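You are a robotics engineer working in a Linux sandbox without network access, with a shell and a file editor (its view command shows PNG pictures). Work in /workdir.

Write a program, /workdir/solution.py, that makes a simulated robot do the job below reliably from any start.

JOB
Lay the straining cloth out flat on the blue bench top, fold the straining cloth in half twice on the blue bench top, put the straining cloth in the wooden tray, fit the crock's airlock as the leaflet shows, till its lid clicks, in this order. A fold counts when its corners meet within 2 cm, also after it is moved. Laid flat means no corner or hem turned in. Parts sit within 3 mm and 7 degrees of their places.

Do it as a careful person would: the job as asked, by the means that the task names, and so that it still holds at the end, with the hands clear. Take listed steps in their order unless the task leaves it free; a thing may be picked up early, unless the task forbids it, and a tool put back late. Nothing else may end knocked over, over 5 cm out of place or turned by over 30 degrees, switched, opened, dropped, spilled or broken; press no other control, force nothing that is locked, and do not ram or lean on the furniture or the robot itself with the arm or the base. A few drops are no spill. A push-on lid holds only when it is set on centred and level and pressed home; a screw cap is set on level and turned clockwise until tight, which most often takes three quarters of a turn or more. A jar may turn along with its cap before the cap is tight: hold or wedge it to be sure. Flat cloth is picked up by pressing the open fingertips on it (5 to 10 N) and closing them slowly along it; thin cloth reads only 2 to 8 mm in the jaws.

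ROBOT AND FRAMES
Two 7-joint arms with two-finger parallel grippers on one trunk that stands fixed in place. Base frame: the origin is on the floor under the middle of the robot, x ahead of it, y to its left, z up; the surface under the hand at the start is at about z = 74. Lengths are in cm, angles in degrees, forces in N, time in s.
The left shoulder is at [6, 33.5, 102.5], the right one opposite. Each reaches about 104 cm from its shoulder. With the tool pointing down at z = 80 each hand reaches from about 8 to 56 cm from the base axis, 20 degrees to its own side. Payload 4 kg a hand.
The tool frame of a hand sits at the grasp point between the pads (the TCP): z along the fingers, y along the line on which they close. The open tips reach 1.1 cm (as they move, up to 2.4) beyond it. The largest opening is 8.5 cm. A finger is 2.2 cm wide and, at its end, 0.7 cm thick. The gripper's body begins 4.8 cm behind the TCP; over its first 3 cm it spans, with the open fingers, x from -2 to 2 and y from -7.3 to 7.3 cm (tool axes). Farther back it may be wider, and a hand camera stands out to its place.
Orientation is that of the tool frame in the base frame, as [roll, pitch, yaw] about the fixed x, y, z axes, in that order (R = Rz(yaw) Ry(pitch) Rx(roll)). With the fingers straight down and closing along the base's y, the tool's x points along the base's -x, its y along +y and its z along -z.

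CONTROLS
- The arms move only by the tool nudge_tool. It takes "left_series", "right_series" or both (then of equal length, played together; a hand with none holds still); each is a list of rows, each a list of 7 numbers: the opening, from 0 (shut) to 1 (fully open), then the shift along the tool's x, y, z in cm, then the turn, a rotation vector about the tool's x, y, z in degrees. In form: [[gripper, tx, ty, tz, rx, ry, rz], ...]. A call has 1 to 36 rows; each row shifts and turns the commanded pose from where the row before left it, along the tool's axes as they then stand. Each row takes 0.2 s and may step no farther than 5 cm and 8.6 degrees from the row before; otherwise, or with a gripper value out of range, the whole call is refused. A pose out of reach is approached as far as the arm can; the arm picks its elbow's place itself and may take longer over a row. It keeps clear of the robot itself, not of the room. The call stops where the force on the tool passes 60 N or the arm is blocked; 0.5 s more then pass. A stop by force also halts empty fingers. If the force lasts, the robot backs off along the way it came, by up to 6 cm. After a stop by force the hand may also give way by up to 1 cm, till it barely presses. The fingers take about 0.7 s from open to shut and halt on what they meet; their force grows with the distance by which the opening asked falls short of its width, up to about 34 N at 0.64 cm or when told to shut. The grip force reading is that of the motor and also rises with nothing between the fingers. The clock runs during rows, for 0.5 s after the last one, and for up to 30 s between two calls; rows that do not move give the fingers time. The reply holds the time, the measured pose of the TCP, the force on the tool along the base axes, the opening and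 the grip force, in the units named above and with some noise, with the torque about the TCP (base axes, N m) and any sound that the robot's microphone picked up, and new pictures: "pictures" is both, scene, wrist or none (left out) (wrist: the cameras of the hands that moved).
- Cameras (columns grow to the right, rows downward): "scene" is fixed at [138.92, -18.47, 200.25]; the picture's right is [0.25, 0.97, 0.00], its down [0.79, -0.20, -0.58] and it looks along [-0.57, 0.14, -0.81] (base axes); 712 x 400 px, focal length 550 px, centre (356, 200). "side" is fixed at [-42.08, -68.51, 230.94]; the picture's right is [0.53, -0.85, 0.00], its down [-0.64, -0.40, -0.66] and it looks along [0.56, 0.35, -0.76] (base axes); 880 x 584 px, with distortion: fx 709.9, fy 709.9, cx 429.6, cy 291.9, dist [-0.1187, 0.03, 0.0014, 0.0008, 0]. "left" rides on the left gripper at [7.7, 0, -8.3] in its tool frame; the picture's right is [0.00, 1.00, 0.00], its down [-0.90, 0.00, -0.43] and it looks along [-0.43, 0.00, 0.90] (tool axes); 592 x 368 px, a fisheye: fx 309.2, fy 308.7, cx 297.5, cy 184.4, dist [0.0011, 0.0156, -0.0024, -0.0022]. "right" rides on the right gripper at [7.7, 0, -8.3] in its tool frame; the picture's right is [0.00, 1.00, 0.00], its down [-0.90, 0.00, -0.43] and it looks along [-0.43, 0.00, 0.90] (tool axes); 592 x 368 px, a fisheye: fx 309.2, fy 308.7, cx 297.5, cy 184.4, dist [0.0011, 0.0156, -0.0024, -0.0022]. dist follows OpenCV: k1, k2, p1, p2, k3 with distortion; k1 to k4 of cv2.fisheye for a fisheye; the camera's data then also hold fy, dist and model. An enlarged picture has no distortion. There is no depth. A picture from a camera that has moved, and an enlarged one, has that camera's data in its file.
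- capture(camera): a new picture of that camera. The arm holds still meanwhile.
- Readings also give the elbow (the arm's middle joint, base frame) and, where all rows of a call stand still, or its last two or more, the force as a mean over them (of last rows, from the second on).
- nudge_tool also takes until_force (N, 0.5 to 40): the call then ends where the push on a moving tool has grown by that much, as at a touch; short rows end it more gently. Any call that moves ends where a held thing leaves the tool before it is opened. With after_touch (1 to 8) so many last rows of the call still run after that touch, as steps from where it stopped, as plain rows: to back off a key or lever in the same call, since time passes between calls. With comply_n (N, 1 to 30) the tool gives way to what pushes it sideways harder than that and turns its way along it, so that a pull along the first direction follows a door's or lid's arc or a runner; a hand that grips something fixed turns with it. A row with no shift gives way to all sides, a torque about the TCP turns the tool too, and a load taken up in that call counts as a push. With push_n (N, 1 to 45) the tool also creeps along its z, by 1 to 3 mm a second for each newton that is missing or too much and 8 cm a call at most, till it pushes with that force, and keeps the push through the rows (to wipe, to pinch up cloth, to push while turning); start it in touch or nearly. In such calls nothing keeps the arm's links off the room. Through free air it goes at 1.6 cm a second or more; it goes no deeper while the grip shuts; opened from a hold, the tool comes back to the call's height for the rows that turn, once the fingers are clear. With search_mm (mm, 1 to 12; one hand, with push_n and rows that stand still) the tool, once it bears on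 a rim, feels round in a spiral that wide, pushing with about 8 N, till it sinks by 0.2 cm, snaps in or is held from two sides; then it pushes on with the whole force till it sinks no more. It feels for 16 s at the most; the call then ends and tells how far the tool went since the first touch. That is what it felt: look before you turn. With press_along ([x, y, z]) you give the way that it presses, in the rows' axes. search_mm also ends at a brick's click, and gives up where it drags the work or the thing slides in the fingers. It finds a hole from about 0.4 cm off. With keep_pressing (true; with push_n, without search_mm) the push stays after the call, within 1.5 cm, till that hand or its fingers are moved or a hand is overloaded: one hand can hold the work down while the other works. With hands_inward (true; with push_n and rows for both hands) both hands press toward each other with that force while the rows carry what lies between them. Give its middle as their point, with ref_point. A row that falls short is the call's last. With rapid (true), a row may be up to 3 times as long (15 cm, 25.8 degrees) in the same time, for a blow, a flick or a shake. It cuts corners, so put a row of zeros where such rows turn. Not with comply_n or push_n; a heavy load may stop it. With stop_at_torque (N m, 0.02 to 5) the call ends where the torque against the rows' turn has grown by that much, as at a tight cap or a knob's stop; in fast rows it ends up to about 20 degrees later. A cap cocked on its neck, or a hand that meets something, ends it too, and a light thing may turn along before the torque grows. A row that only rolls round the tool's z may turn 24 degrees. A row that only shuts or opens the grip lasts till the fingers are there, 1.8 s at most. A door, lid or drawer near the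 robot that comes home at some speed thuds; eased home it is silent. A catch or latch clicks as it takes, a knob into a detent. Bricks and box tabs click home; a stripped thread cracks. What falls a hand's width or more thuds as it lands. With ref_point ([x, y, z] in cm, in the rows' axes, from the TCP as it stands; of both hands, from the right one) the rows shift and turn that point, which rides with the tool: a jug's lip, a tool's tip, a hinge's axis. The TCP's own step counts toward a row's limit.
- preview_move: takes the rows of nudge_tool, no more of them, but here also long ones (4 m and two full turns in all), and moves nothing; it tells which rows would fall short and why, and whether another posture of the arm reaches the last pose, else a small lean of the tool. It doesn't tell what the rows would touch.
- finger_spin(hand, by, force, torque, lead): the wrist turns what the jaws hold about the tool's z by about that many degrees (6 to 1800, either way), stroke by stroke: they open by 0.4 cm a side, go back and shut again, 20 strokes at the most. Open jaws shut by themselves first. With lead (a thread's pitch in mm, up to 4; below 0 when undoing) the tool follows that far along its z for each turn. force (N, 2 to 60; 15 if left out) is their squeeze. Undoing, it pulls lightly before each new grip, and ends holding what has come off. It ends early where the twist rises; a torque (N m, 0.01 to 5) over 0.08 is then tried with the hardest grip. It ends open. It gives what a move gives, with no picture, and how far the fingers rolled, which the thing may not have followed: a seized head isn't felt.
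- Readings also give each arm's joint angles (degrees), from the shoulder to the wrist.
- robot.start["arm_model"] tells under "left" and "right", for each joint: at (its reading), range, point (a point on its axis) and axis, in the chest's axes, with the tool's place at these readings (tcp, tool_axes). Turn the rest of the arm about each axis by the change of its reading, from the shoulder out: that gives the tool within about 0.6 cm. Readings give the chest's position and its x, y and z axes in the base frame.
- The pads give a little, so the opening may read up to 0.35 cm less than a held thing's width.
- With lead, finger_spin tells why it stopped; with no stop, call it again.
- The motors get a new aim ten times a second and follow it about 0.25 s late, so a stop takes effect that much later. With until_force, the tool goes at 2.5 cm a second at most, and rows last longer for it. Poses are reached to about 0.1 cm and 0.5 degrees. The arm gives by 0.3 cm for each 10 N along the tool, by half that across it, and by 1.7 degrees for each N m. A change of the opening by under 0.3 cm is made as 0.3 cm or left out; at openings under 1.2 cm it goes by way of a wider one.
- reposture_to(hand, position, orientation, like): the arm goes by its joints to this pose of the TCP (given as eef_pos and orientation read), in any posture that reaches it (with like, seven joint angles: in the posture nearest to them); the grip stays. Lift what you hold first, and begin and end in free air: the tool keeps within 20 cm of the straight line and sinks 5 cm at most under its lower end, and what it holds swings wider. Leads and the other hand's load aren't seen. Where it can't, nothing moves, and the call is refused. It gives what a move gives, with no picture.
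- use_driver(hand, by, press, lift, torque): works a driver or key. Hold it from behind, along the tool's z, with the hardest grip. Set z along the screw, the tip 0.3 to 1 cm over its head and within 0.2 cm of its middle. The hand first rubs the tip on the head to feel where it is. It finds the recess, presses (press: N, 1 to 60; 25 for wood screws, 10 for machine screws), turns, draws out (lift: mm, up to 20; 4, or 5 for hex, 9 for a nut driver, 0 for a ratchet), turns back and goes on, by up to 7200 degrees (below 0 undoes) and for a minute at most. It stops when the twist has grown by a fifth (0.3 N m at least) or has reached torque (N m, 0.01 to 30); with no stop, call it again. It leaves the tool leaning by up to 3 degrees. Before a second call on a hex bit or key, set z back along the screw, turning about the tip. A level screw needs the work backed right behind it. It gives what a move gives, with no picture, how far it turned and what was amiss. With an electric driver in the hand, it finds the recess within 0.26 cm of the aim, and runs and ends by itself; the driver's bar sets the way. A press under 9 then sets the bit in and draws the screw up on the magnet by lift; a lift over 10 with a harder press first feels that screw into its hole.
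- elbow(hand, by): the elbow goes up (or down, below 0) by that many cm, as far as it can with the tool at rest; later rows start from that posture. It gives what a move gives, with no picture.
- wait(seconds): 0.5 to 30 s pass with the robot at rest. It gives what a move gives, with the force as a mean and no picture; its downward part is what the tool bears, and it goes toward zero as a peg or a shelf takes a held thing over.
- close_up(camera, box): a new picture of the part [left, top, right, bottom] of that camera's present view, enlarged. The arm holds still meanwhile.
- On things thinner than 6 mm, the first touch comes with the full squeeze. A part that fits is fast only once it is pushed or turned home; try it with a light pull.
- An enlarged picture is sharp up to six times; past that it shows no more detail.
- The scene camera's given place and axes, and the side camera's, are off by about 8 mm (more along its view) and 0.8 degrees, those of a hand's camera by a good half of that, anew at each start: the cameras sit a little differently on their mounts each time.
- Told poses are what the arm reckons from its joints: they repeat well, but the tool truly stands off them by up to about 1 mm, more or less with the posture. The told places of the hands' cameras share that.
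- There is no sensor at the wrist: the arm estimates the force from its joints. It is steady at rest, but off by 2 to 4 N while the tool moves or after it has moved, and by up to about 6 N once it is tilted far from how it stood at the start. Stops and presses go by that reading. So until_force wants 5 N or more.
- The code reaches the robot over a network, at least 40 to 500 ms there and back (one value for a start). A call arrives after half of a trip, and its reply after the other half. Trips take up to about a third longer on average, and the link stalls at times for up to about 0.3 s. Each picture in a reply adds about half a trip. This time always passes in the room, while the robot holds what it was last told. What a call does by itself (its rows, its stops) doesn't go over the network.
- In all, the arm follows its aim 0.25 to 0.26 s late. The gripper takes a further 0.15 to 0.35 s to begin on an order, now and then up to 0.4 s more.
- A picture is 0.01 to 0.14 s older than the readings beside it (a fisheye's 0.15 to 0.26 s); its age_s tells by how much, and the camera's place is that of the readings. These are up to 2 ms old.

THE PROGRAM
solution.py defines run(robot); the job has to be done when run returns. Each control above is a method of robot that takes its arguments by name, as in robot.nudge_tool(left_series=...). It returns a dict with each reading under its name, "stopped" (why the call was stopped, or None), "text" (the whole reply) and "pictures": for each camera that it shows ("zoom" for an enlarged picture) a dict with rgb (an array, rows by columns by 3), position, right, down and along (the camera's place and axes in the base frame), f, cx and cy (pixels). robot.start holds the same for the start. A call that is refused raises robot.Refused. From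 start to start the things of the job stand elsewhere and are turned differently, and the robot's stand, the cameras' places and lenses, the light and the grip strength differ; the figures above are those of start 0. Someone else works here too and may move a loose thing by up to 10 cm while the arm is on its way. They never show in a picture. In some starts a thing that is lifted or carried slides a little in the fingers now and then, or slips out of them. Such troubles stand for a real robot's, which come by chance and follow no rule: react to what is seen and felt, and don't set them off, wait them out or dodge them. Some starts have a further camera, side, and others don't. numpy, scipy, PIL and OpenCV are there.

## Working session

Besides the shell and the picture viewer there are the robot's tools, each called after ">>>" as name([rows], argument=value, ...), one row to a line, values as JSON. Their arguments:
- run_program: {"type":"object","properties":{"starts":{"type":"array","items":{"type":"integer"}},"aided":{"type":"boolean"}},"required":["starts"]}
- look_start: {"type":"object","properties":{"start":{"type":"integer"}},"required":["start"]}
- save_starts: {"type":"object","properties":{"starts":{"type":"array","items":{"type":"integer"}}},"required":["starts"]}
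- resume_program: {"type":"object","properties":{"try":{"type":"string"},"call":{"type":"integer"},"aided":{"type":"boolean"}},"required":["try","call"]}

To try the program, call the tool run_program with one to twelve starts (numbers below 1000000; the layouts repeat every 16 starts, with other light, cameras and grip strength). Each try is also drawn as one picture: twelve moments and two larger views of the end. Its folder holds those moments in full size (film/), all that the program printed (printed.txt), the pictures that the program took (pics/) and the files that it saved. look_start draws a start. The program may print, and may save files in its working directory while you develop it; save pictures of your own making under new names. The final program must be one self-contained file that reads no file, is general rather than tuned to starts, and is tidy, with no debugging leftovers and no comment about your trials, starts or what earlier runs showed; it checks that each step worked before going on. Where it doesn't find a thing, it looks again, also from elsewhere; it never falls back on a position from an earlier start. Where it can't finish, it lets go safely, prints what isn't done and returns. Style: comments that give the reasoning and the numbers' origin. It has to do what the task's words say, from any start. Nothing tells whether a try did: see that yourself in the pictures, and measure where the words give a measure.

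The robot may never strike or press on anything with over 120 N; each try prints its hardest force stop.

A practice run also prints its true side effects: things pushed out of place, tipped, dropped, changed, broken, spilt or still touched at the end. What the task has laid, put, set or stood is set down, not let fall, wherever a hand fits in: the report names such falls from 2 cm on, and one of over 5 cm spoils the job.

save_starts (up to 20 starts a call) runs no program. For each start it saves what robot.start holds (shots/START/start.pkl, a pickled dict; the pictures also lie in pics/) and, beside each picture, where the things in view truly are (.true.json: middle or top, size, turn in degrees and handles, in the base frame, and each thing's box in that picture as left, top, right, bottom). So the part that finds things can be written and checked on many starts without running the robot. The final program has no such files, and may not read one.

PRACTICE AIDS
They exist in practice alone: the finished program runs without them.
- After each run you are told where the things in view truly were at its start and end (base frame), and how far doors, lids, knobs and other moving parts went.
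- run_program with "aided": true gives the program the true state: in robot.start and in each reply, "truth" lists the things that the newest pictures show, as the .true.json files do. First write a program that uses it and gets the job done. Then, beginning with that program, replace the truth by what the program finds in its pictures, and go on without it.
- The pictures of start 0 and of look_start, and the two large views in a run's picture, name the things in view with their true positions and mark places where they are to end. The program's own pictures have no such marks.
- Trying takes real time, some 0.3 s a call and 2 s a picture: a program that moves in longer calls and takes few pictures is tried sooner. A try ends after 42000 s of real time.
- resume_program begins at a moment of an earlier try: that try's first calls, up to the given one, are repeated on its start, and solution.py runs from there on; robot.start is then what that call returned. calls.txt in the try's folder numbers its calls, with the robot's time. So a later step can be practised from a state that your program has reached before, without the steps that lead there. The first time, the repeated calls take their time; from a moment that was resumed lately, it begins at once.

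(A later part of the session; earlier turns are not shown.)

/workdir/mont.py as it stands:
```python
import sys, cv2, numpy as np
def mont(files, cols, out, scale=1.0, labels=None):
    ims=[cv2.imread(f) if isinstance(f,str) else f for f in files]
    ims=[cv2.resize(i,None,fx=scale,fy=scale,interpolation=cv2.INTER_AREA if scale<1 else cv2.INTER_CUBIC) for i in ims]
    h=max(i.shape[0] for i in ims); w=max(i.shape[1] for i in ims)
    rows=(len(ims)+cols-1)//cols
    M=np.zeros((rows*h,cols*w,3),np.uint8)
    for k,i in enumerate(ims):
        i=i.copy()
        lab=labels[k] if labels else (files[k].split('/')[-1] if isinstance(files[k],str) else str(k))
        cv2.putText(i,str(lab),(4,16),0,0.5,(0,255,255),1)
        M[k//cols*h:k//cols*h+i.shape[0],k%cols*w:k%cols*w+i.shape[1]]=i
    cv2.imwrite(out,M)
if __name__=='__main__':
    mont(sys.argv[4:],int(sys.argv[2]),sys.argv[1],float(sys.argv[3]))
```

View /workdir/v/a.png

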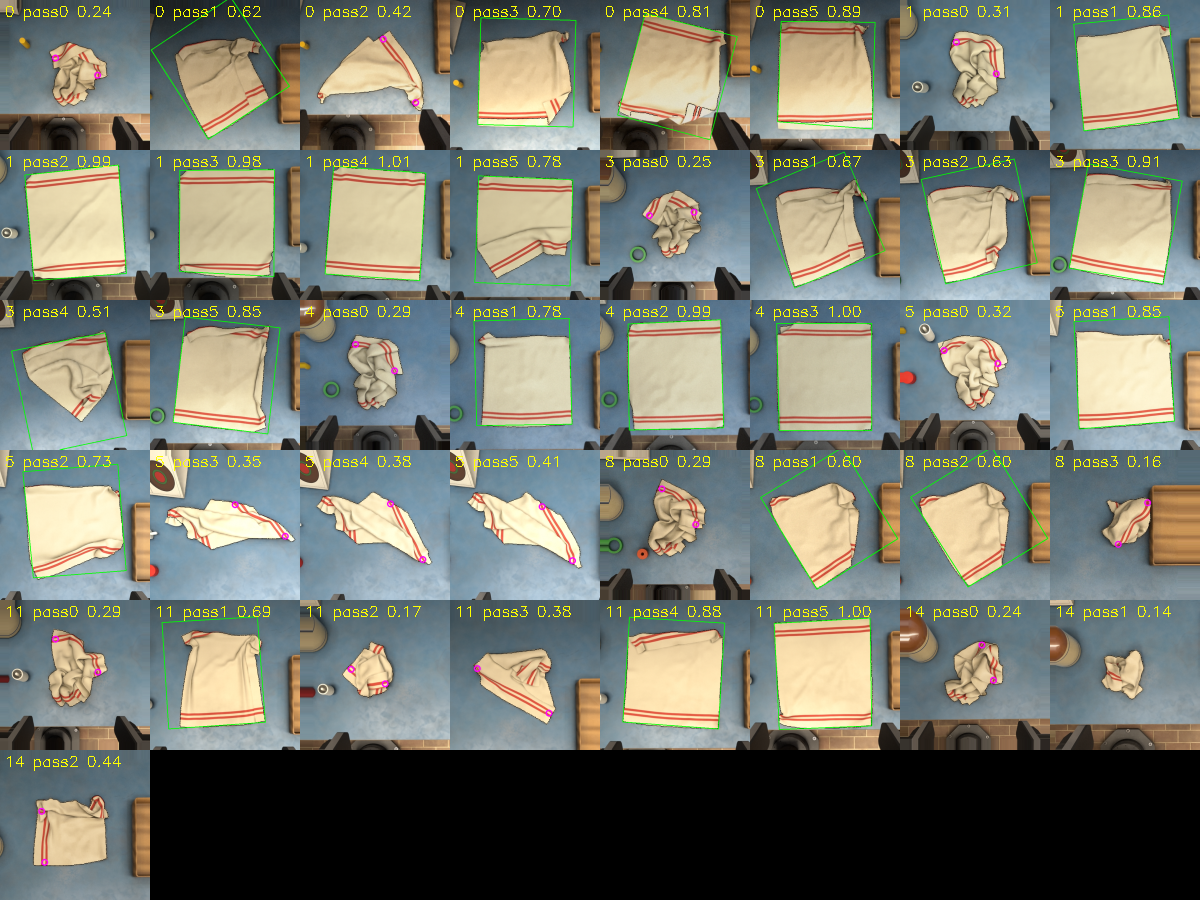

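```bash
cd /workdir; ls; ls src dev runs; wc -l src/*; cat r.sh; cat src/a_geom.py
```

```text
chk.py
dev
dv.py
kin.py
log.txt
mk.sh
mock.py
mont.py
pics
r.sh
runs
shots
show.py
solution.py
src
start0
sum7.py
t1.py
t2.py
t3.py
v
dev:
air.py
base.py
cal.py
e1.py
e2.py
e3.py
e4.py
e5.py
e6.py
e7.py
e8.py
e9.py
face.py
lib2.py
lib3.py
main.py
sheet.py
x0.py
x1.py
x2.py

runs:
002_start0
003_start2
004_start0
004_start12
004_start14
004_start3
004_start7
004_start9
005_start10
005_start12
005_start2
005_start8
006_start0
006_start1
006_start12
006_start14
006_start2
006_start3
006_start4
006_start5
006_start6
006_start7
006_start8
006_start9
007_start9
008_start10
009_start2
010_start12
011_start0
011_start1
011_start10
011_start11
011_start14
011_start2
011_start3
011_start4
011_start5
011_start6
011_start7
011_start8
012_start0
012_start1
012_start11
012_start13
012_start14
012_start2
012_start3
012_start4
012_start5
012_start7
012_start8
012_start9
013_start3
014_start3

src:
a_geom.py
b_arms.py
c_see.py
d_find.py
e_circle.py
f_cloth_see.py
  181 src/a_geom.py
  140 src/b_arms.py
  183 src/c_see.py
  142 src/d_find.py
   44 src/e_circle.py
  108 src/f_cloth_see.py
  798 total
#!/bin/bash
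cd /workdir; PYTHONPATH=/workdir:$PYTHONPATH python3 "$@"
"""Lay the straining cloth flat, fold it twice, put it in the tray, then fit the crock's airlock.

Everything is found with the two hand cameras. Lengths are in cm, angles in degrees, forces in N, all in the
base frame. "Near" and "far" are as the robot sees them.
"""
import math
from collections import namedtuple

import cv2
import numpy as np
from scipy import ndimage as ndi
from scipy.cluster.hierarchy import fcluster, linkage
from scipy.optimize import least_squares, minimize
from scipy.spatial.transform import Rotation as Rot

HANDS = ('left', 'right')
SIDE = {'left': 1, 'right': -1}
AHEAD, LEFT, UP = np.eye(3)

# From the robot's description.
TOP = 74.0                              # the bench top
OPEN = 8.5                              # largest opening
TIP = 2.4                               # shut fingertips beyond the tool point
FINGER_HALF, FINGER_THICK = 1.1, 0.7
CAMERA = np.array([7.7, 0, -8.3])       # hand camera in the tool frame
CAMERA_TILT = 25.5                      # its axis against the fingers
# From the arm model: the wrist lies 31 cm behind the tool point, and the elbow's range keeps it between 24 and
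# 73.5 cm from the shoulder. A few cm are kept in hand at either end.
WRIST, NEAREST, FARTHEST = 31.0, 29.0, 69.0


class Trouble(Exception):
    """A step did not do what it should."""


# ------------------------------------------------------------------------------------------------ geometry

def unit(v):
    v = np.asarray(v, float)
    return v / (np.linalg.norm(v) + 1e-9)


def distance(a, b):
    return np.linalg.norm(np.asarray(a) - np.asarray(b), axis=-1)


def heading(angle):
    return np.array([math.cos(math.radians(angle)), math.sin(math.radians(angle))])


def angle_of(v):
    return math.degrees(math.atan2(v[1], v[0]))


def wrap(angle, period=360):
    return (angle + period / 2) % period - period / 2


def across(v):
    """v turned a quarter to the left."""
    return np.array([-v[1], v[0]])


def turned(axis, angle):
    return Rot.from_rotvec(unit(axis) * angle, degrees=True).as_matrix()


def spun(points, angle):
    return np.asarray(points) @ turned(UP, angle)[:2, :2].T


def angle_between(R0, R1):
    return math.degrees(Rot.from_matrix(R0.T @ R1).magnitude())


def grid(reach, step):
    """Offsets that fill a square."""
    line = np.arange(-reach, reach + step / 2, step)
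    return np.stack(np.meshgrid(line, line), -1).reshape(-1, 2)


# ---------------------------------------------------------------------------------------------- hand poses

# A waypoint: tool point, tool axes, opening and least number of rows. None keeps what there is.
Way = namedtuple('Way', 'p R gap rows', defaults=(None, None, None, 1))


def shoulder(hand):
    return np.array([6, 33.5 * SIDE[hand], 102.5])


def downward(azimuth=0.0, lean=0.0):
    """Fingers down, the camera toward the azimuth, and the fingers leaning that way too."""
    return turned(UP, azimuth) @ turned(LEFT, -lean) @ np.diag([1.0, -1, -1])


def sideways(hand, dip, roll=0.0, toe=0.0):
    """Fingers toward the other hand, dip below level and toe toward the far side.

    At roll 0 the pads face up and down and the camera is on the far side; rolling to -180 takes it round
    underneath, the way that the edge of a cloth turns as it is folded away from the robot.
    """
    s = SIDE[hand]
    return turned(UP, s * toe) @ turned(AHEAD, s * (dip - 90)) @ downward(-s * roll)


def swing_and_roll(hand, R):
    """R as a swing of the fingers from straight down and a roll about them, which follows the last joint."""
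    axis = np.cross(-UP, R[:, 2])
    swing = unit(axis) * math.degrees(math.atan2(np.linalg.norm(axis), -R[2, 2]))
    azimuth = angle_of(Rot.from_rotvec(-swing, degrees=True).apply(R[:, 0]))
    return np.r_[swing, wrap(-SIDE[hand] * azimuth + 22) - 22]


def from_swing_and_roll(hand, turn):
    return Rot.from_rotvec(turn[:3], degrees=True).as_matrix() @ downward(-SIDE[hand] * turn[3])


def tip_length(gap):
    """The fingers move on a linkage: 2.4 cm beyond the tool point when shut, 1.1 when open."""
    return np.interp(gap, [0, 2.6, 4.24, 6.45, OPEN], [TIP, 2.38, 2.22, 1.79, 1.09])


def tip_at(tip, R, gap=None, rows=1):
    """The waypoint at which the fingers, when shut, end at tip."""
    return Way(np.asarray(tip, float) - TIP * R[:, 2], R, gap, rows)


def above(xy, height, R, gap=0.0):
    """The waypoint with the middle of the fingertips over xy and their lowest edge so high over the bench."""
    lowest = FINGER_HALF * abs(R[2, 0]) + (gap / 2 + FINGER_THICK) * abs(R[2, 1])
    return Way(np.r_[xy, TOP + height + lowest] - tip_length(gap) * R[:, 2], R, gap)


def touching(xy, height, R, gap=0.0):
    """As above, but with that end of leaning fingertips over xy which touches first."""
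    return above(xy + R[:2, 0] * FINGER_HALF * np.clip(R[2, 0] / 0.1, -1, 1), height, R, gap)


def strain(hand, way):
    """By how many cm the arm would have to stretch or fold too far."""
    span = distance(way.p - WRIST * way.R[:, 2], shoulder(hand))
    return max(0.0, span - FARTHEST, NEAREST - span)


def within_reach(hand, tip, R, axis=None):
    """R, leaned away from or toward the shoulder as little as it takes to reach tip."""
    if axis is None:
        axis = np.cross(UP, np.asarray(tip) - shoulder(hand))
    leaned = (turned(axis, lean) @ R for lean in sorted(range(-56, 31, 2), key=abs))
    return min(leaned, key=lambda Q: strain(hand, tip_at(tip, Q)))


def hand_balls(way):
    """Centres and radii of balls that cover fingers, linkage, body, wrist and cameras."""
    gap = way.gap or 0.0
    tip = tip_length(gap)
    finger = [(gap / 2 + 0.3, tip - 0.8, 1.1), (gap / 2 + 0.6, tip - 2.5, 1.3), (gap / 2 + 1.3, tip - 4.5, 1.7),
              (3.6 + gap * 0.2, -5.0, 2.0), (3.6 + gap * 0.2, -7.0, 2.1)]
    balls = np.array([(0, s * y, z, r) for s in (1, -1) for y, z, r in finger]
                     + [(0, 0, -9, 4.0), (0, 0, -13, 4.5), (0, 0, -18, 4.7), (0, 0, -24, 4.7), (0, 0, -30, 5.0),
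                        (8.2, 0, -9.0, 2.6), (5.5, 2.5, -15.5, 2.6), (5.5, -2.5, -15.5, 2.6)])
    return way.p + balls[:, :3] @ way.R.T, balls[:, 3]


def clearance(way, posts):
    """Least gap between a hand and upright cylinders (x, y, radius, top)."""
    centres, radii = hand_balls(way)
    least = 99.0
    for x, y, radius, top in posts:
        beside, over = distance(centres[:, :2], (x, y)) - radius, centres[:, 2] - top
        gaps = np.where((beside > 0) & (over > 0), np.hypot(beside, over), np.maximum(beside, over))
        least = min(least, (gaps - radii).min())
    return least


def hands_apart(one, other):
    (a, ra), (b, rb) = hand_balls(one), hand_balls(other)
    return (distance(a[:, None], b[None]) - ra[:, None] - rb[None]).min()
```

```bash
cd /workdir; cat src/b_arms.py src/c_see.py
```

```text
# -------------------------------------------------------------------------------------------------- motion

class Arms:
    """Turns waypoints in the base frame into the rows of nudge_tool, and keeps track of what was commanded."""

    # Above the crock and out of the other hand's way, with the upper arm leaning forward: where it stands
    # upright, the shoulder's joints line up and swing.
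    REST = {hand: Way(np.array([49.0, 31 * SIDE[hand], 102]), downward(), OPEN) for hand in HANDS}

    def __init__(self, robot):
        self.robot, self.last = robot, robot.start
        self.opening = {hand: min(OPEN, self.gap(hand)) for hand in HANDS}
        self.p, self.R, self.turn = {}, {}, {}
        for hand in HANDS:
            self.aim_from(hand, *self.pose(hand)[:2], roll=self.joints(hand)[6])

    def pose(self, hand):
        R = Rot.from_euler('xyz', self.last[hand + '_orientation'], degrees=True).as_matrix()
        return Way(np.array(self.last[hand + '_eef_pos'], float), R, self.gap(hand))

    def joints(self, hand):
        return np.array(self.last[hand + '_joint angles'], float)

    def gap(self, hand):
        return self.last[hand + '_finger_gap']

    def tip(self, hand):
        return self.p[hand] + TIP * self.R[hand][:, 2]

    def aim_from(self, hand, p, R, roll=None):
        """Take p and R as the commanded pose, with the roll that is nearest to the one so far."""
        turn = swing_and_roll(hand, R)
        roll = self.turn[hand][3] if roll is None else roll
        turn[3] = roll + wrap(turn[3] - roll)
        self.p[hand], self.R[hand], self.turn[hand] = p, R, turn

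    def shifted(self, hand, by, gap=None, rows=1):
        return Way(self.p[hand] + by, None, gap, rows)

    def raised(self, hand, z):
        return self.shifted(hand, UP * max(0.0, z - self.p[hand][2]))

    def rows_to(self, ways, step):
        """Rows that take each hand straight to its waypoint, all hands arriving together."""
        ends, count = {}, 1
        for hand, way in ways.items():
            p = self.p[hand] if way.p is None else way.p
            turn = self.turn[hand] if way.R is None else swing_and_roll(hand, way.R)
            angle = distance(turn, self.turn[hand])     # never less than the true angle; a row may turn 8.6
            count = max(count, way.rows, math.ceil(distance(p, self.p[hand]) / step), math.ceil(angle / 8.3))
            ends[hand] = (self.p[hand], p, self.turn[hand], turn)
        rows = {hand: [] for hand in ways}
        for hand, (p0, p1, turn0, turn1) in ends.items():
            if ways[hand].gap is not None:
                self.opening[hand] = float(np.clip(ways[hand].gap, 0, OPEN))
            for k in np.arange(1, count + 1) / count:
                R = from_swing_and_roll(hand, turn0 + (turn1 - turn0) * k)
                rotation = Rot.from_matrix(self.R[hand].T @ R).as_rotvec(degrees=True)
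                row = np.r_[self.opening[hand] / OPEN, self.R[hand].T @ (p1 - p0) / count, rotation]
                rows[hand].append(row.tolist())
                self.R[hand] = R
            self.p[hand], self.turn[hand] = p1, turn1
        return rows

    def play(self, plan, step=4.8, **options):
        """Play a list of waypoints for each hand. Returns why the call was stopped, if it was."""
        rows = {hand: [] for hand in plan}
        for ways in zip(*plan.values()):
            for hand, more in self.rows_to(dict(zip(plan, ways)), step).items():
                rows[hand] += more
        count = len(next(iter(rows.values())))
        size = math.ceil(count / math.ceil(count / 36))
        for first in range(0, count, size):
            series = {hand + '_series': rows[hand][first:first + size] for hand in plan}
            self.last = self.robot.nudge_tool(**series, **options)
            if self.last['stopped']:
                break
        if self.last['stopped'] or 'push_n' in options:
            for hand in plan:
                p, R = self.pose(hand)[:2]
                # Along the tool the arm gives 0.3 cm for 10 N, and the pads a little more.
                give = 0.04 * (R[:, 2] @ self.last[hand + '_contact_force']) if 'push_n' in options else 0.0
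                steady = angle_between(R, self.R[hand]) < 3
                self.aim_from(hand, p - give * R[:, 2], self.R[hand] if steady else R,
                              roll=None if steady else self.joints(hand)[6] - 40)
        return self.last['stopped']

    def go(self, plan, step=4.8, within=0.6):
        """A move through free air, checked against the readings and corrected."""
        stopped = self.play(plan, step)
        aims = {hand: Way(self.p[hand], self.R[hand]) for hand in plan}
        for attempt in range(4):
            if stopped:
                raise Trouble('a move was stopped: ' + stopped[:80])
            errors = {hand: max(distance(self.pose(hand).p, aim.p),
                                angle_between(self.pose(hand).R, aim.R) * within / 1.5)
                      for hand, aim in aims.items()}
            off = [hand for hand in plan if errors[hand] > within]
            if not off:
                return
            if attempt == 3:
                break
            if attempt:                                 # the first time, the arm may just be late
                for hand in off:
                    self.aim_from(hand, *self.pose(hand)[:2])
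            stopped = self.play({hand: [aims[hand]] for hand in off}, min(step, 3))
        for hand in off:
            self.aim_from(hand, *self.pose(hand)[:2])
        if max(errors.values()) > 1.5:
            raise Trouble('the %s hand did not get where it should' % off[0])

    def straighten(self, hand):
        """If shoulder or wrist have wandered into another posture, go back to elbow up and wrist bent down."""
        q = self.joints(hand)
        if q[1] > 0 and q[5] > 0 and abs(q[2]) < 50 and abs(q[4]) < 80:
            return
        rest = self.REST[hand]
        orientation = Rot.from_matrix(rest.R).as_euler('xyz', degrees=True)
        try:
            self.last = self.robot.reposture_to(hand=hand, position=rest.p.tolist(), orientation=orientation.tolist(),
                                                like=[0, 20, 0, 85, 0, 75, 0])
        except self.robot.Refused:
            return
        self.aim_from(hand, *self.pose(hand)[:2], roll=0)

    def rest(self, hands=HANDS):
        self.play({hand: [self.raised(hand, 98), self.REST[hand]] for hand in hands})
        for hand in hands:
            self.straighten(hand)
        self.go({hand: [self.REST[hand]] for hand in hands})

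    def squeeze(self, hands):
        """On thin cloth the fingers often halt with a weak grip; easing them and shutting again gives the full one."""
        for _ in range(3):
            weak = [hand for hand in hands if self.last[hand + '_gripper_force'] < 18]
            if weak:
                self.play({hand: [Way(gap=max(0.33, self.gap(hand) + 0.08), rows=3), Way(gap=0, rows=3)]
                           for hand in weak})


# ------------------------------------------------------------------------------------------------- cameras

class Picture:
    """A picture taken from a hand's pose, the camera moved by its mount's error (shift and turn, tool frame)."""

    def __init__(self, data, pose, error=np.zeros(6)):
        self.data, self.rgb, self.pose = data, data['rgb'], pose
        self.position = np.asarray(data['position']) + pose.R @ error[:3]
        axes = np.c_[data['right'], data['down'], data['along']]
        self.axes = Rot.from_rotvec(pose.R @ error[3:], degrees=True).as_matrix() @ axes

    def project(self, points):
        x, y, z = np.moveaxis((np.asarray(points) - self.position) @ self.axes, -1, 0)
        data = self.data
        if data.get('model') == 'fisheye':
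            radius = np.hypot(x, y) + 1e-9
            angle = np.arctan2(radius, z)
            scale = angle * (1 + sum(k * angle ** (2 * n + 2) for n, k in enumerate(data['dist']))) / radius
        else:
            scale = 1 / np.maximum(z, 1e-3)
        return np.stack([data['cx'] + data['f'] * x * scale, data['cy'] + data.get('fy', data['f']) * y * scale], -1)

    def on_level(self, points, z):
        """Where points seem to lie if they are taken to be at the height z."""
        rays = np.asarray(points) - self.position
        return self.position[:2] + rays[..., :2] * (z - self.position[2]) / rays[..., 2:]


def sample(image, rows, columns):
    return ndi.map_coordinates(image, [rows, columns], order=1, mode='nearest')


def mount_error(data, pose):
    """The error of a hand camera's told place, from where the pads of the open fingers show in its picture.

    Work is done close to the fingers, and there this leaves less than 1 mm.
    """
    # Outline of a pad in the tool frame: outer front edge, tip, inner edge of the tip, inner back edge. The
    # tip's front corner is rounded, so the outline runs a quarter of a cm inside the pad's full width.
    corners = np.array([(0.84, 5.11, 0.35), (0.84, 5.11, 1.05), (0.84, 4.26, 1.05), (-1.1, 4.26, 1.05),
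                        (-1.1, 4.26, -2.5)])
    points, ahead = [], []
    for s in (1, -1):
        for a, b, count in zip(corners * (1, s, 1), corners[1:] * (1, s, 1), (4, 6, 12, 16)):
            points += [a + (b - a) * k for k in np.linspace(0.2, 0.8, count)]
            ahead += [unit(b - a) * 0.05 * s] * count
    R, told = pose.R, Picture(data, pose)
    points = pose.p + np.array(points) @ R.T
    along = told.project(points + np.array(ahead) @ R.T) - told.project(points)
    outward = np.c_[-along[:, 1], along[:, 0]] / np.linalg.norm(along, axis=1)[:, None]
    light = cv2.GaussianBlur(data['rgb'].max(2).astype(np.float32) + 15, (0, 0), 0.8)

    def brightening(image, pixels, width):
        outer, inner = pixels + outward * width, pixels - outward * width
        return sample(image, outer[..., 1], outer[..., 0]) - sample(image, inner[..., 1], inner[..., 0])

    # A coarse search over shifts of three times the stated error, then a fit to the edges themselves.
    best, error = -1, None
    for depth in np.arange(-1.6, 1.61, 0.2):
        shifts = np.c_[grid(1.3, 0.07), np.full(len(grid(1.3, 0.07)), depth)] @ told.axes.T
        scores = np.clip(brightening(np.log(light), told.project(points - shifts[:, None]), 2.5), -0.3, 0.4).mean(1)
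        if scores.max() > best:
            best, error = scores.max(), np.r_[R.T @ shifts[scores.argmax()], 0, 0, 0]
    for reach in (4, 3):
        pixels = Picture(data, pose, error).project(points)
        steps = np.arange(-reach, reach + 0.01, 0.1)
        rise = brightening(light, pixels + steps[:, None, None] * outward, 0.7)
        edges, clear = pixels + steps[rise.argmax(0), None] * outward, rise.max(0) > 8

        def misfit(e):
            off = ((Picture(data, pose, e).project(points) - edges) * outward).sum(1)
            return np.r_[off * clear, e / 0.33]         # the mounts are good to about 0.33 cm and degrees an axis

        error = least_squares(misfit, error, loss='soft_l1').x
    return error


def disk(radius):
    return cv2.getStructuringElement(cv2.MORPH_ELLIPSE, (2 * round(radius) + 1,) * 2)


def largest(mask):
    labels, count = ndi.label(mask)
    return labels == np.bincount(labels[mask]).argmax() if count else mask


class Plan:
    """A picture seen from straight above, as if everything in it lay at the height z."""

    def __init__(self, picture, centre, half, z=TOP, density=10):
        self.picture, self.z, self.density = picture, z, density
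        self.origin = np.asarray(centre[:2], float) - half
        rows, columns = (np.ones(2) * half * 2 * density).astype(int)
        self.points = self.place(np.stack(np.mgrid[:rows, :columns], -1))
        points = np.dstack([self.points, np.full((rows, columns), z)])
        pixels = picture.project(points).astype(np.float32)
        self.rgb = cv2.remap(picture.rgb, pixels[..., 0], pixels[..., 1], cv2.INTER_LINEAR,
                             borderMode=cv2.BORDER_REPLICATE)
        self.seen = ((pixels > 1) & (pixels < np.array(picture.rgb.shape[1::-1]) - 2)).all(2)
        rays = (points - picture.position) / distance(points, picture.position)[..., None]
        for ball, radius in list(zip(*hand_balls(picture.pose)))[:10]:      # the hand's own fingers
            self.seen &= rays @ unit(ball - picture.position) < math.cos(radius / distance(ball, picture.position))
        # Colours are log ratios, which shade doesn't change, and the bench's blue takes out the camera's cast:
        # against white it has 0.28 more blue and 0.18 more green than red.
        light = np.log(cv2.GaussianBlur(self.rgb.astype(np.float32), (0, 0), 0.8) + 3)
        ratios = light[..., :1] - light[..., [2, 1]]
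        blue = (ratios[..., 0] < -0.12) & self.seen
        cast = np.median(ratios[blue], 0) + (0.28, 0.18) if blue.mean() > 0.05 else (0, 0)
        self.warm, self.red = np.moveaxis(ratios - cast, -1, 0)
        self.hue, self.strength = np.degrees(np.arctan2(self.red, self.warm)), np.hypot(self.red, self.warm)
        self.blueness = self.rgb[..., 2].astype(np.float32) - self.rgb[..., 0]
        self.light = light.max(2) - (np.median(light.max(2)[blue]) if blue.any() else light.mean())

    def place(self, cells):
        return self.origin + np.asarray(cells) / self.density

    def at(self, layer, points):
        cells = (np.asarray(points) - self.origin) * self.density
        return sample(layer.astype(np.float32), cells[..., 0], cells[..., 1])

    def coloured(self, hues, least):
        return (self.hue > hues[0]) & (self.hue < hues[1]) & (self.strength > least) & self.seen

    def bench(self):
        return (self.warm < -0.08) & (self.red > -0.42) & (self.light > -0.8) & self.seen

    def morph(self, mask, operation, radius):
        return cv2.morphologyEx(mask.astype(np.uint8), operation, disk(radius * self.density)) > 0

    def rim(self, mask):
        contours = cv2.findContours(mask.astype(np.uint8), cv2.RETR_EXTERNAL, cv2.CHAIN_APPROX_NONE)[0]
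        return self.place(max(contours, key=len)[:, 0, ::-1])

    def hidden_by(self, posts):
        """What upright cylinders (x, y, radius, top) cover in this view."""
        mask = np.zeros(self.seen.shape, np.uint8)
        for x, y, radius, top in posts:
            rings = [np.r_[(x, y) + radius * heading(a), z] for a in range(0, 360, 30) for z in (TOP, top)]
            cells = (self.picture.on_level(rings, self.z) - self.origin) * self.density
            cv2.fillConvexPoly(mask, cv2.convexHull(cells[:, ::-1].round().astype(np.int32)), 1)
        return mask > 0


class Eyes:
    """The two hand cameras."""

    def __init__(self, arms):
        self.arms = arms
        self.error = {hand: np.zeros(6) for hand in HANDS}
        self.plain = {hand: [] for hand in HANDS}       # whole pictures with the fingers wide open

    def viewpoint(self, hand, position, azimuth=0.0, lean=CAMERA_TILT):
        """The waypoint that puts the camera at position, or as near to it as the arm reaches."""
        R = downward(azimuth, lean)
        p = np.asarray(position, float) - R @ CAMERA
        inward = unit((shoulder(hand) - p + WRIST * R[:, 2]) * (1, 1, 0))
        return min((Way(p + inward * k, R, OPEN) for k in range(25)), key=lambda way: strain(hand, way))

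    def whole(self, hand):
        data = self.arms.robot.capture(camera=hand)['pictures'][hand]
        picture = Picture(data, self.arms.pose(hand), self.error[hand])
        if picture.pose.gap > OPEN - 0.1:
            self.plain[hand].append(picture)
        return picture

    def calibrate(self, hand):
        """Returns the pictures so far, corrected. In their mean the background fades and the fingers stay."""
        last, mean = self.plain[hand][-1], np.mean([each.rgb for each in self.plain[hand]], 0)
        self.error[hand] = mount_error(dict(last.data, rgb=mean), last.pose)
        self.plain[hand] = [Picture(each.data, each.pose, self.error[hand]) for each in self.plain[hand]]
        return self.plain[hand]

    def enlarged(self, hand, centre, half):
        """An enlarged picture of the level square around centre."""
        pose, earlier = self.arms.pose(hand), self.plain[hand][0]
        square = np.asarray(centre) + np.c_[grid(half, half), np.zeros(9)]
        pixels = earlier.project(earlier.pose.p + (square - pose.p) @ pose.R @ earlier.pose.R.T)
        size = np.array(earlier.rgb.shape[1::-1])
        low = np.clip(pixels.min(0), 0, size - 40)
        box = np.r_[low, np.clip(pixels.max(0), low + 40, size)].astype(int)
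        reply = self.arms.robot.close_up(camera=hand, box=box.tolist())
        return Picture(reply['pictures']['zoom'], pose, self.error[hand])
```

```bash
cd /workdir; cat src/d_find.py src/e_circle.py
```

```text
# ------------------------------------------------------------------------------------------ finding things

# Sizes as measured in the pictures. The bench stands square to the robot, with walls behind and on the left and
# the leaflet on its last third.
BENCH_LENGTH, BENCH_DEPTH, LEAFLET = 125.6, 69.6, 43.0
TRAY_SIDE, TRAY_WALL, TRAY_FLOOR, TRAY_TOP = 26.5, 0.8, 74.4, 77.5
NECK_TOP = 89.2

Bench = namedtuple('Bench', 'edge right left')          # x of the near edge, y of the two ends
Tray = namedtuple('Tray', 'centre angle size')          # size along the angle and across it

# Radius and height of what shows from above, its hues and their least strength. The cup is white.
Look = namedtuple('Look', 'radius height hues strength')
LOOKS = {'crock': Look(5.5, 8.8, (16, 34), 0.35), 'ring': Look(2.75, 1.0, (-140, -50), 0.13),
         'lid': Look(2.05, 2.2, (33, 60), 0.4), 'block': Look(3.4, 3.0, (8, 28), 0.3),
         'bung': Look(1.75, 2.8, (24, 42), 0.6), 'cup': Look(1.7, 4.5, None, 0.45),
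         'float': Look(0.9, 3.4, (-25, 16), 0.2)}


def border(plan, axis, sign):
    """About where the blue top begins, coming along an axis from below (sign 1) or above (-1), if that shows."""
    blue = largest(plan.morph(plan.bench(), cv2.MORPH_OPEN, 0.6))
    blue, seen, places = (np.moveaxis(layer, axis, 0)[::sign] for layer in (blue, plan.seen, plan.points[..., axis]))
    first, lines = blue.argmax(0), np.arange(blue.shape[1])
    usable = (first > 3) & seen[np.maximum(first - 3, 0), lines]
    if usable.sum() < 10 * plan.density:
        return None
    return sign * np.percentile(sign * places[first, lines][usable], 15)    # things and glare only hide the border


def find_bench(pictures):
    plans = [Plan(picture, picture.position, np.array([32, 55]), density=4) for picture in pictures]
    edges, ends = ([place for place in (border(plan, *way) for plan in plans) if place is not None]
                   for way in ((0, 1), (1, -1)))
    if not edges or not ends:
        return None
    return Bench(np.median(edges), max(ends) - BENCH_LENGTH, max(ends))


def edge_near(picture, x, lines, reach):
    """x of the bench's edge: the sharpest change of colour near x along the given lines of y. None if unclear."""
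    plan = Plan(picture, (x, np.mean(lines)), np.array([reach + 0.3, np.ptp(lines) / 2 + 0.1]), density=20)
    change = np.linalg.norm(ndi.gaussian_filter(plan.rgb.astype(np.float32), (2, 4, 0), order=(1, 0, 0)), axis=2)
    columns = ((np.asarray(lines) - plan.origin[1]) * plan.density).astype(int)
    columns = columns[plan.seen[:, columns].all(0)]
    places = plan.points[change[:, columns].argmax(0), 0, 0]
    agreeing = abs(places[:, None] - places) < 0.15
    if len(places) < 8 or agreeing.sum(1).max() < 0.4 * len(places):
        return None
    return places[agreeing[agreeing.sum(1).argmax()]].mean()


def find_tray(picture, bench):
    """The tray, if the picture shows all four of its sides."""
    plan = Plan(picture, picture.position, 40, TRAY_TOP, 6)
    x, y = np.moveaxis(picture.on_level(np.dstack([plan.points, np.full(plan.seen.shape, TRAY_TOP)]), TOP), -1, 0)
    on_bench = (x > bench.edge + 0.7) & (x < bench.edge + BENCH_DEPTH - 0.7) & (y > bench.right + 0.7)
    wood = plan.coloured((5, 31), 0.3) & on_bench
    wood = largest(plan.morph(plan.morph(wood, cv2.MORPH_CLOSE, 0.2), cv2.MORPH_OPEN, 0.4))
    if wood.sum() < 150 * plan.density ** 2:
        return None
    rim = plan.rim(wood)
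    best = None
    for angle in np.arange(-45, 45, 0.5):
        # Each side is the line that most of the outline lies on, so cloth that touches the tray doesn't count.
        votes, sides = 0, []
        for places in spun(rim, -angle).T:
            bins = np.arange(places.min() - 1, places.max() + 1, 0.1)
            counts = ndi.gaussian_filter1d(np.histogram(places, bins)[0].astype(float), 2)
            spans = bins[None, :-1] - bins[:-1, None]
            pairs = np.sqrt(counts[:, None] * counts[None]) * (abs(spans - TRAY_SIDE - 0.7) < 2.2)
            votes += pairs.max()
            sides.append(bins[list(np.unravel_index(pairs.argmax(), pairs.shape))] + 0.05)
        if best is None or votes > best[0]:
            best = (votes, angle, np.array(sides))
    _, angle, sides = best
    # Of a wall that faces the camera, the outline shows the foot, which seems nearer to it than the rim.
    nadir, height = spun(picture.position[:2], -angle)[:, None], picture.position[2]
    facing = (sides - nadir) * (1, -1) > 0
    sides = np.where(facing, nadir + (sides - nadir) * (height - TOP) / (height - TRAY_TOP), sides)
    size = sides[:, 1] - sides[:, 0]
    return Tray(spun(sides.mean(1), angle), angle, size) if abs(size - TRAY_SIDE).max() < 1.5 else None


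def tray_posts(tray):
    offsets = [offset for offset in grid(1, 0.2) if abs(offset).max() > 0.9]
    return [(*(tray.centre + spun(offset * (tray.size / 2 - 0.8), tray.angle)), 1.2, TRAY_TOP) for offset in offsets]


def posts_of(things):
    """Upright cylinders (x, y, radius, top) round the things; the cup may be standing or lying."""
    shapes = {'crock': [(5.75, 85), (3.5, 87), (2.0, NECK_TOP)], 'cup': [(2.0, 81), (4.0, 77.4)],
              'block': [(4.4, 77)], 'float': [(0.9, 78)]}
    return [(*xy, radius, top) for name, xy in things.items()
            for radius, top in shapes.get(name, [(LOOKS[name].radius, TOP + LOOKS[name].height)])]


def coloured_like(plan, name):
    look = LOOKS[name]
    if look.hues is None:                               # warmer or lighter than the top round it, glare or not
        warmer, lighter = (layer - ndi.median_filter(layer[::4, ::4], 3 * plan.density).repeat(4, 0).repeat(4, 1)
                           [:len(layer), :layer.shape[1]] for layer in (plan.warm, plan.light))
        return ((warmer > 0.12) | (lighter > 0.2)) & (plan.strength < look.strength)
    return plan.coloured(look.hues, look.strength)


def find_things(pictures, bench, known=(), skip=()):
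    """Where the crock and the small things stand, as far as they show. known: posts of what isn't sought.

    Each is sought as a patch of its colour and size with blue top round it, at its own height so that the views
    agree; what has been found hides what lies behind it.
    """
    centre, half, density = (bench.edge + LEAFLET / 2 + 2, bench.left - 35), np.array([LEAFLET / 2 + 6, 37]), 5
    things, posts = {}, list(known)
    for name, look in LOOKS.items():
        if name in skip:
            continue
        plans = [Plan(picture, centre, half, TOP + look.height, density) for picture in pictures]
        shown = [plan.seen & ~plan.hidden_by(posts) for plan in plans]

        def share(masks, inner, outer):
            radii = np.hypot(*np.mgrid[-40:41, -40:41]) / density
            kernel = ((radii >= inner) & (radii <= outer)).astype(np.float32)
            part, whole = (cv2.filter2D(np.sum(layers, 0, dtype=np.float32), -1, kernel / kernel.sum())
                           for layers in ([mask & each for mask, each in zip(masks, shown)], shown))
            return part / (whole + 0.15)

        own, blue = [coloured_like(plan, name) for plan in plans], [plan.bench() for plan in plans]
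        hole = {'ring': 2.0, 'bung': 0.6}.get(name, 0)
        around = (look.radius + 1.2, look.radius + 2.4)
        score = share(own, hole, look.radius - 0.1) * (1 - share(own, *around)) * (0.3 + 0.7 * share(blue, *around))
        if hole:
            score *= 1 - share(own, 0, hole - 0.3) / 2
        x, y = np.moveaxis(plans[0].points, -1, 0)
        score *= (x > bench.edge) & (x < bench.edge + LEAFLET - 1) & (y < bench.left)
        if score.max() > 0.2:
            things[name] = plans[0].points[largest(score > 0.9 * score.max())].mean(0)
            posts.append((*things[name], look.radius + 0.8, posts_of({name: things[name]})[0][3]))
        print(name, round(float(score.max()), 2), end=' ')  #DEV
    return things


Circle = namedtuple('Circle', 'centre axis support')


def find_round(picture, guess, edges, reach, rise=0.0, tilt=0.0, axis=UP, squeezed=np.zeros(3)):
    """The top of a round thing within reach of guess, rise of its height and tilt degrees of the axis.

    edges are its circles, as radius and depth under the top; of a lower one, only the arc that faces the camera
    shows. Their size in the picture gives their distance, so the height need not be known. Of rubber that is
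    squeezed out of round, only what lies within 0.8 cm of its middle in that direction is used.
    """
    light = cv2.GaussianBlur(np.log(picture.rgb.astype(np.float32) + 20), (0, 0), picture.data['f'] / 900)
    ray = np.asarray(guess) - picture.position
    sides = np.array([unit(np.cross(axis, LEFT)), unit(np.cross(axis, np.cross(axis, LEFT)))])
    spokes, radii, depths = (np.array(column) for column in zip(*[
        (spoke, radius, depth) for radius, depth in edges for spoke in (heading(a) @ sides for a in range(0, 360, 6))
        if (depth < 0.5 or -ray @ spoke > radius + 0.5) and abs(spoke @ squeezed) * radius < 0.8]))

    def support(states, width):
        """A state is a shift in x and y, a rise along the line of sight and two slopes."""
        centres = guess + np.c_[states[:, :2], np.zeros(len(states))] + states[:, 2:3] * ray / ray[2]
        slopes = states[:, 3:] @ sides
        middles = centres[:, None] - depths[:, None] * (axis + slopes)[:, None]
        sloped = spokes - (slopes @ spokes.T)[..., None] * axis
        inner, outer = (cv2.remap(light, picture.project(middles + sloped * (radii[:, None] + offset)).astype('f'),
                                  None, cv2.INTER_LINEAR, borderMode=cv2.BORDER_REPLICATE)
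                        for offset in (-width, width))
        step = np.linalg.norm(outer - inner, axis=2)
        return centres, (step / (step + 0.15)).mean(1)

    shifts, levels, slope = grid(reach, 0.07), int(rise / 0.3), math.radians(tilt)
    states = np.array([(*shift, 0.3 * level, 0, 0) for level in range(-levels, levels + 1) for shift in shifts])
    state = states[np.concatenate([support(some, 0.06)[1] for some in np.array_split(states, 20)]).argmax()]
    if tilt:
        states = state + np.pad(grid(slope, 0.015), ((0, 0), (3, 0)))
        state = states[support(states, 0.06)[1].argmax()]
    limits = np.array([reach + 0.1, reach + 0.1, rise, slope, slope])
    steps = np.array(np.meshgrid(*[[0, -1, 1] if limit else [0] for limit in limits])).reshape(5, -1).T
    for size in 0.8 ** np.arange(14):
        states = np.clip(state + steps * size * (0.04, 0.04, 0.15, 0.02, 0.02), -limits, limits)
        centres, scores = support(states, 0.035)
        state = states[scores.argmax()]
    return Circle(centres[scores.argmax()], unit(axis + state[3:] @ sides), scores.max())
```

```bash
cd /workdir; cat src/f_cloth_see.py; cat dv.py dev/dv.py 2>/dev/null
```

```text
# ------------------------------------------------------------------------------------------ seeing the cloth

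WIDTH, LENGTH = 34.4, 38.5              # along the hems and between them
STRIPE = 3.9                            # from a hem to the middle of its pair of stripes
WHOLE = [(LENGTH, WIDTH), (WIDTH, LENGTH)]

# Corners go near left, near right, far right, far left. size is (depth, width), as it should be; a gap is how
# far the cloth falls short of a corner, and spill how far it sticks out of the rectangle.
Outline = namedtuple('Outline', 'corners angle size gaps spill')


def sides_of(outline):
    """Lengths of the near, right, far and left side, less what they should be."""
    return distance(outline.corners, np.roll(outline.corners, -1, 0)) - np.tile(outline.size[::-1], 2)


def cloth_mask(plan, allowed):
    """The largest patch of cream with red stripes, out to the sharpest edge round it."""
    allowed = allowed & plan.seen
    stripes = plan.coloured((30, 70), 0.3) & allowed
    pale = (plan.warm > 0.05) & (plan.strength < 0.42) & (abs(plan.red) < 0.16) & (plan.light > -0.7) & allowed
    core = largest(plan.morph(ndi.binary_fill_holes(plan.morph(pale | stripes, cv2.MORPH_CLOSE, 0.3)),
                              cv2.MORPH_OPEN, 1.0))
    if (core & pale).sum() < 50 * plan.density ** 2:
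        return None
    # Glare turns the blue top grey, so only what is nearly as warm as the cloth, or clearly blue, is sure.
    cream, zone = np.median(plan.warm[core & pale]), plan.morph(core, cv2.MORPH_DILATE, 1.6)
    markers = np.zeros(core.shape, np.int32)
    markers[(plan.warm < cream - 0.28) | ~allowed | ~zone] = 1
    markers[plan.morph((pale & (plan.warm > cream - 0.08) | stripes) & zone, cv2.MORPH_ERODE, 0.1)] = 2
    grown = cv2.watershed(np.ascontiguousarray(plan.rgb), markers) == 2
    return ndi.binary_fill_holes(largest(plan.morph(grown, cv2.MORPH_OPEN, 0.2)))


class Cloth:
    """The cloth as one picture shows it, as far as it lies on the bench."""

    def __init__(self, plan, mask, edge):
        self.plan, self.mask = plan, mask
        self.open = mask.sum() / plan.density ** 2 / (WIDTH * LENGTH)
        self.centre = plan.points[mask].mean(0)
        rim = plan.rim(mask)
        self.rim = rim[rim[:, 0] > edge + 0.6]          # where it hangs over the edge, its own doesn't show
        red = plan.coloured((30, 70), 0.3) & plan.morph(mask, cv2.MORPH_ERODE, 0.2)
        self.stripes = plan.points[::2, ::2][red[::2, ::2]]

    def outline(self, sizes):
        """The rectangle of one of the sizes that most of the rim and the stripes agree with."""
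        line, best = np.arange(-60, 60, 0.1), None

        def tally(places, blur):
            return ndi.gaussian_filter1d(np.histogram(places, np.r_[line, 60])[0].astype(float), blur * 10)

        for angle in np.arange(-45, 45, 0.5):
            rim, stripes = (spun(points - self.centre, -angle) for points in (self.rim, self.stripes))
            rims, reds = [tally(each, 0.4) for each in rim.T], [tally(each, 0.9) for each in stripes.T]
            for size in sizes:
                score, middle = 0, []
                for span, edges, red in zip(size, rims, reds):
                    def at(values, offset):
                        return np.interp(line + offset, line, values)

                    below = np.cumsum(edges)
                    outside = at(below, -span / 2 - 1) + below[-1] - at(below, span / 2 + 1)
                    votes = at(edges, -span / 2) + at(edges, span / 2) - 0.08 * outside
                    if span == LENGTH:
                        votes += at(red, STRIPE - span / 2) + at(red, span / 2 - STRIPE)
                    score += votes.max()
                    middle.append(line[votes.argmax()] + 0.05)
                if best is None or score > best[0]:
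                    best = (score, angle, np.array(size), np.array(middle))
        _, angle, size, middle = best
        rim = spun(self.rim - self.centre, -angle) - middle
        corners = np.array([self.corner(size / 2 - rim * signs, size) * -signs + size / 2 * signs
                            for signs in np.array([(-1, 1), (-1, -1), (1, -1), (1, 1)])])
        gaps = distance(rim[:, None], corners).min(0)
        return Outline(self.centre + spun(corners + middle, angle), angle, size, gaps, (abs(rim) - size / 2).max())

    @staticmethod
    def corner(rim, size):
        """Where the two sides meet, with the rim given from the rectangle's corner inward. Cloth shears a little."""
        corner = np.zeros(2)
        for axis in (0, 1):
            along, off = rim[:, 1 - axis], rim[:, axis]
            near = (along > 2.5) & (along < min(14, size[1 - axis] - 2.5)) & (abs(off) < 2)
            if near.sum() > 70:
                line = np.polyfit(along[near], off[near], 1)
                if abs(line[0]) < 0.15 and np.std(off[near] - np.polyval(line, along[near])) < 0.2:
                    corner[axis] = line[1]
        return corner

    def hem_ends(self):
        """Both ends of the longest run of stripes that shows, left one first, with the way it runs there."""
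        if len(self.stripes) < 20:
            return None
        tree = linkage(self.stripes, 'single')
        runs = fcluster(tree, max(4.5, tree[-1, 2] - 0.01), 'distance')     # two hems at most; folds hide a few cm
        found = []
        for run in set(runs):
            points = self.stripes[runs == run]
            apart = distance(points[:, None], points[None])
            ends = [(points[apart[end] < 2.5].mean(0), unit(points[end] - points[apart[end] < 6].mean(0)))
                    for end in np.unravel_index(apart.argmax(), apart.shape)]
            found.append((apart.max(), sorted(ends, key=lambda end: -end[0][1])))
        length, ends = max(found, key=lambda each: each[0])
        return ends if length > 10 else None


import pickle,glob,sys,os,numpy as np,cv2
sys.path.insert(0,'/workdir')
from mont import mont
for _f in sorted(glob.glob('/workdir/src/*.py')): exec(compile(open(_f).read(),_f,'exec'))
def pose_of(d,gap=8.52):
    r=np.array(d['right']);dn=np.array(d['down']);al=np.array(d['along'])
    A=np.c_[[0,1,0],[-0.903,0,-0.43],[-0.43,0,0.903]]
    R=np.c_[r,dn,al]@np.linalg.inv(A); u,_,vt=np.linalg.svd(R); R=u@vt
    return Way(np.array(d['position'])-R@CAMERA,R,gap)
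def truth(rep):
    return {t['name'] + ('_top' if 'top' in t else ''): t for t in rep.get('truth',[])}
_C={}
def old(run,s):
    R=pickle.load(open('/workdir/runs/%s_start%d/rec.pkl'%(run,s),'rb')); D=dict(R); T={}
    for t,r in R[:10 if run=='012' else 2][::-1]: T.update(truth(r))
    f='/tmp/err_%s_%d.pkl'%(run,s)
    if os.path.exists(f): E=pickle.load(open(f,'rb'))
    else:
        E={}
        for h in HANDS:
            ds=[r['pictures'][h] for t,r in R if t.endswith(h) and h in r['pictures']]
            E[h]=mount_error(dict(ds[0],rgb=np.mean([d['rgb'] for d in ds],0)),pose_of(ds[0]))
        pickle.dump(E,open(f,'wb'))
    return R,T,E
S012=[0,1,2,3,4,5,7,8,9,11,13,14]; S011=[0,1,2,3,4,5,6,7,8,10,11,14]
def show(im): return np.ascontiguousarray(im[::-1,::-1,::-1])
```

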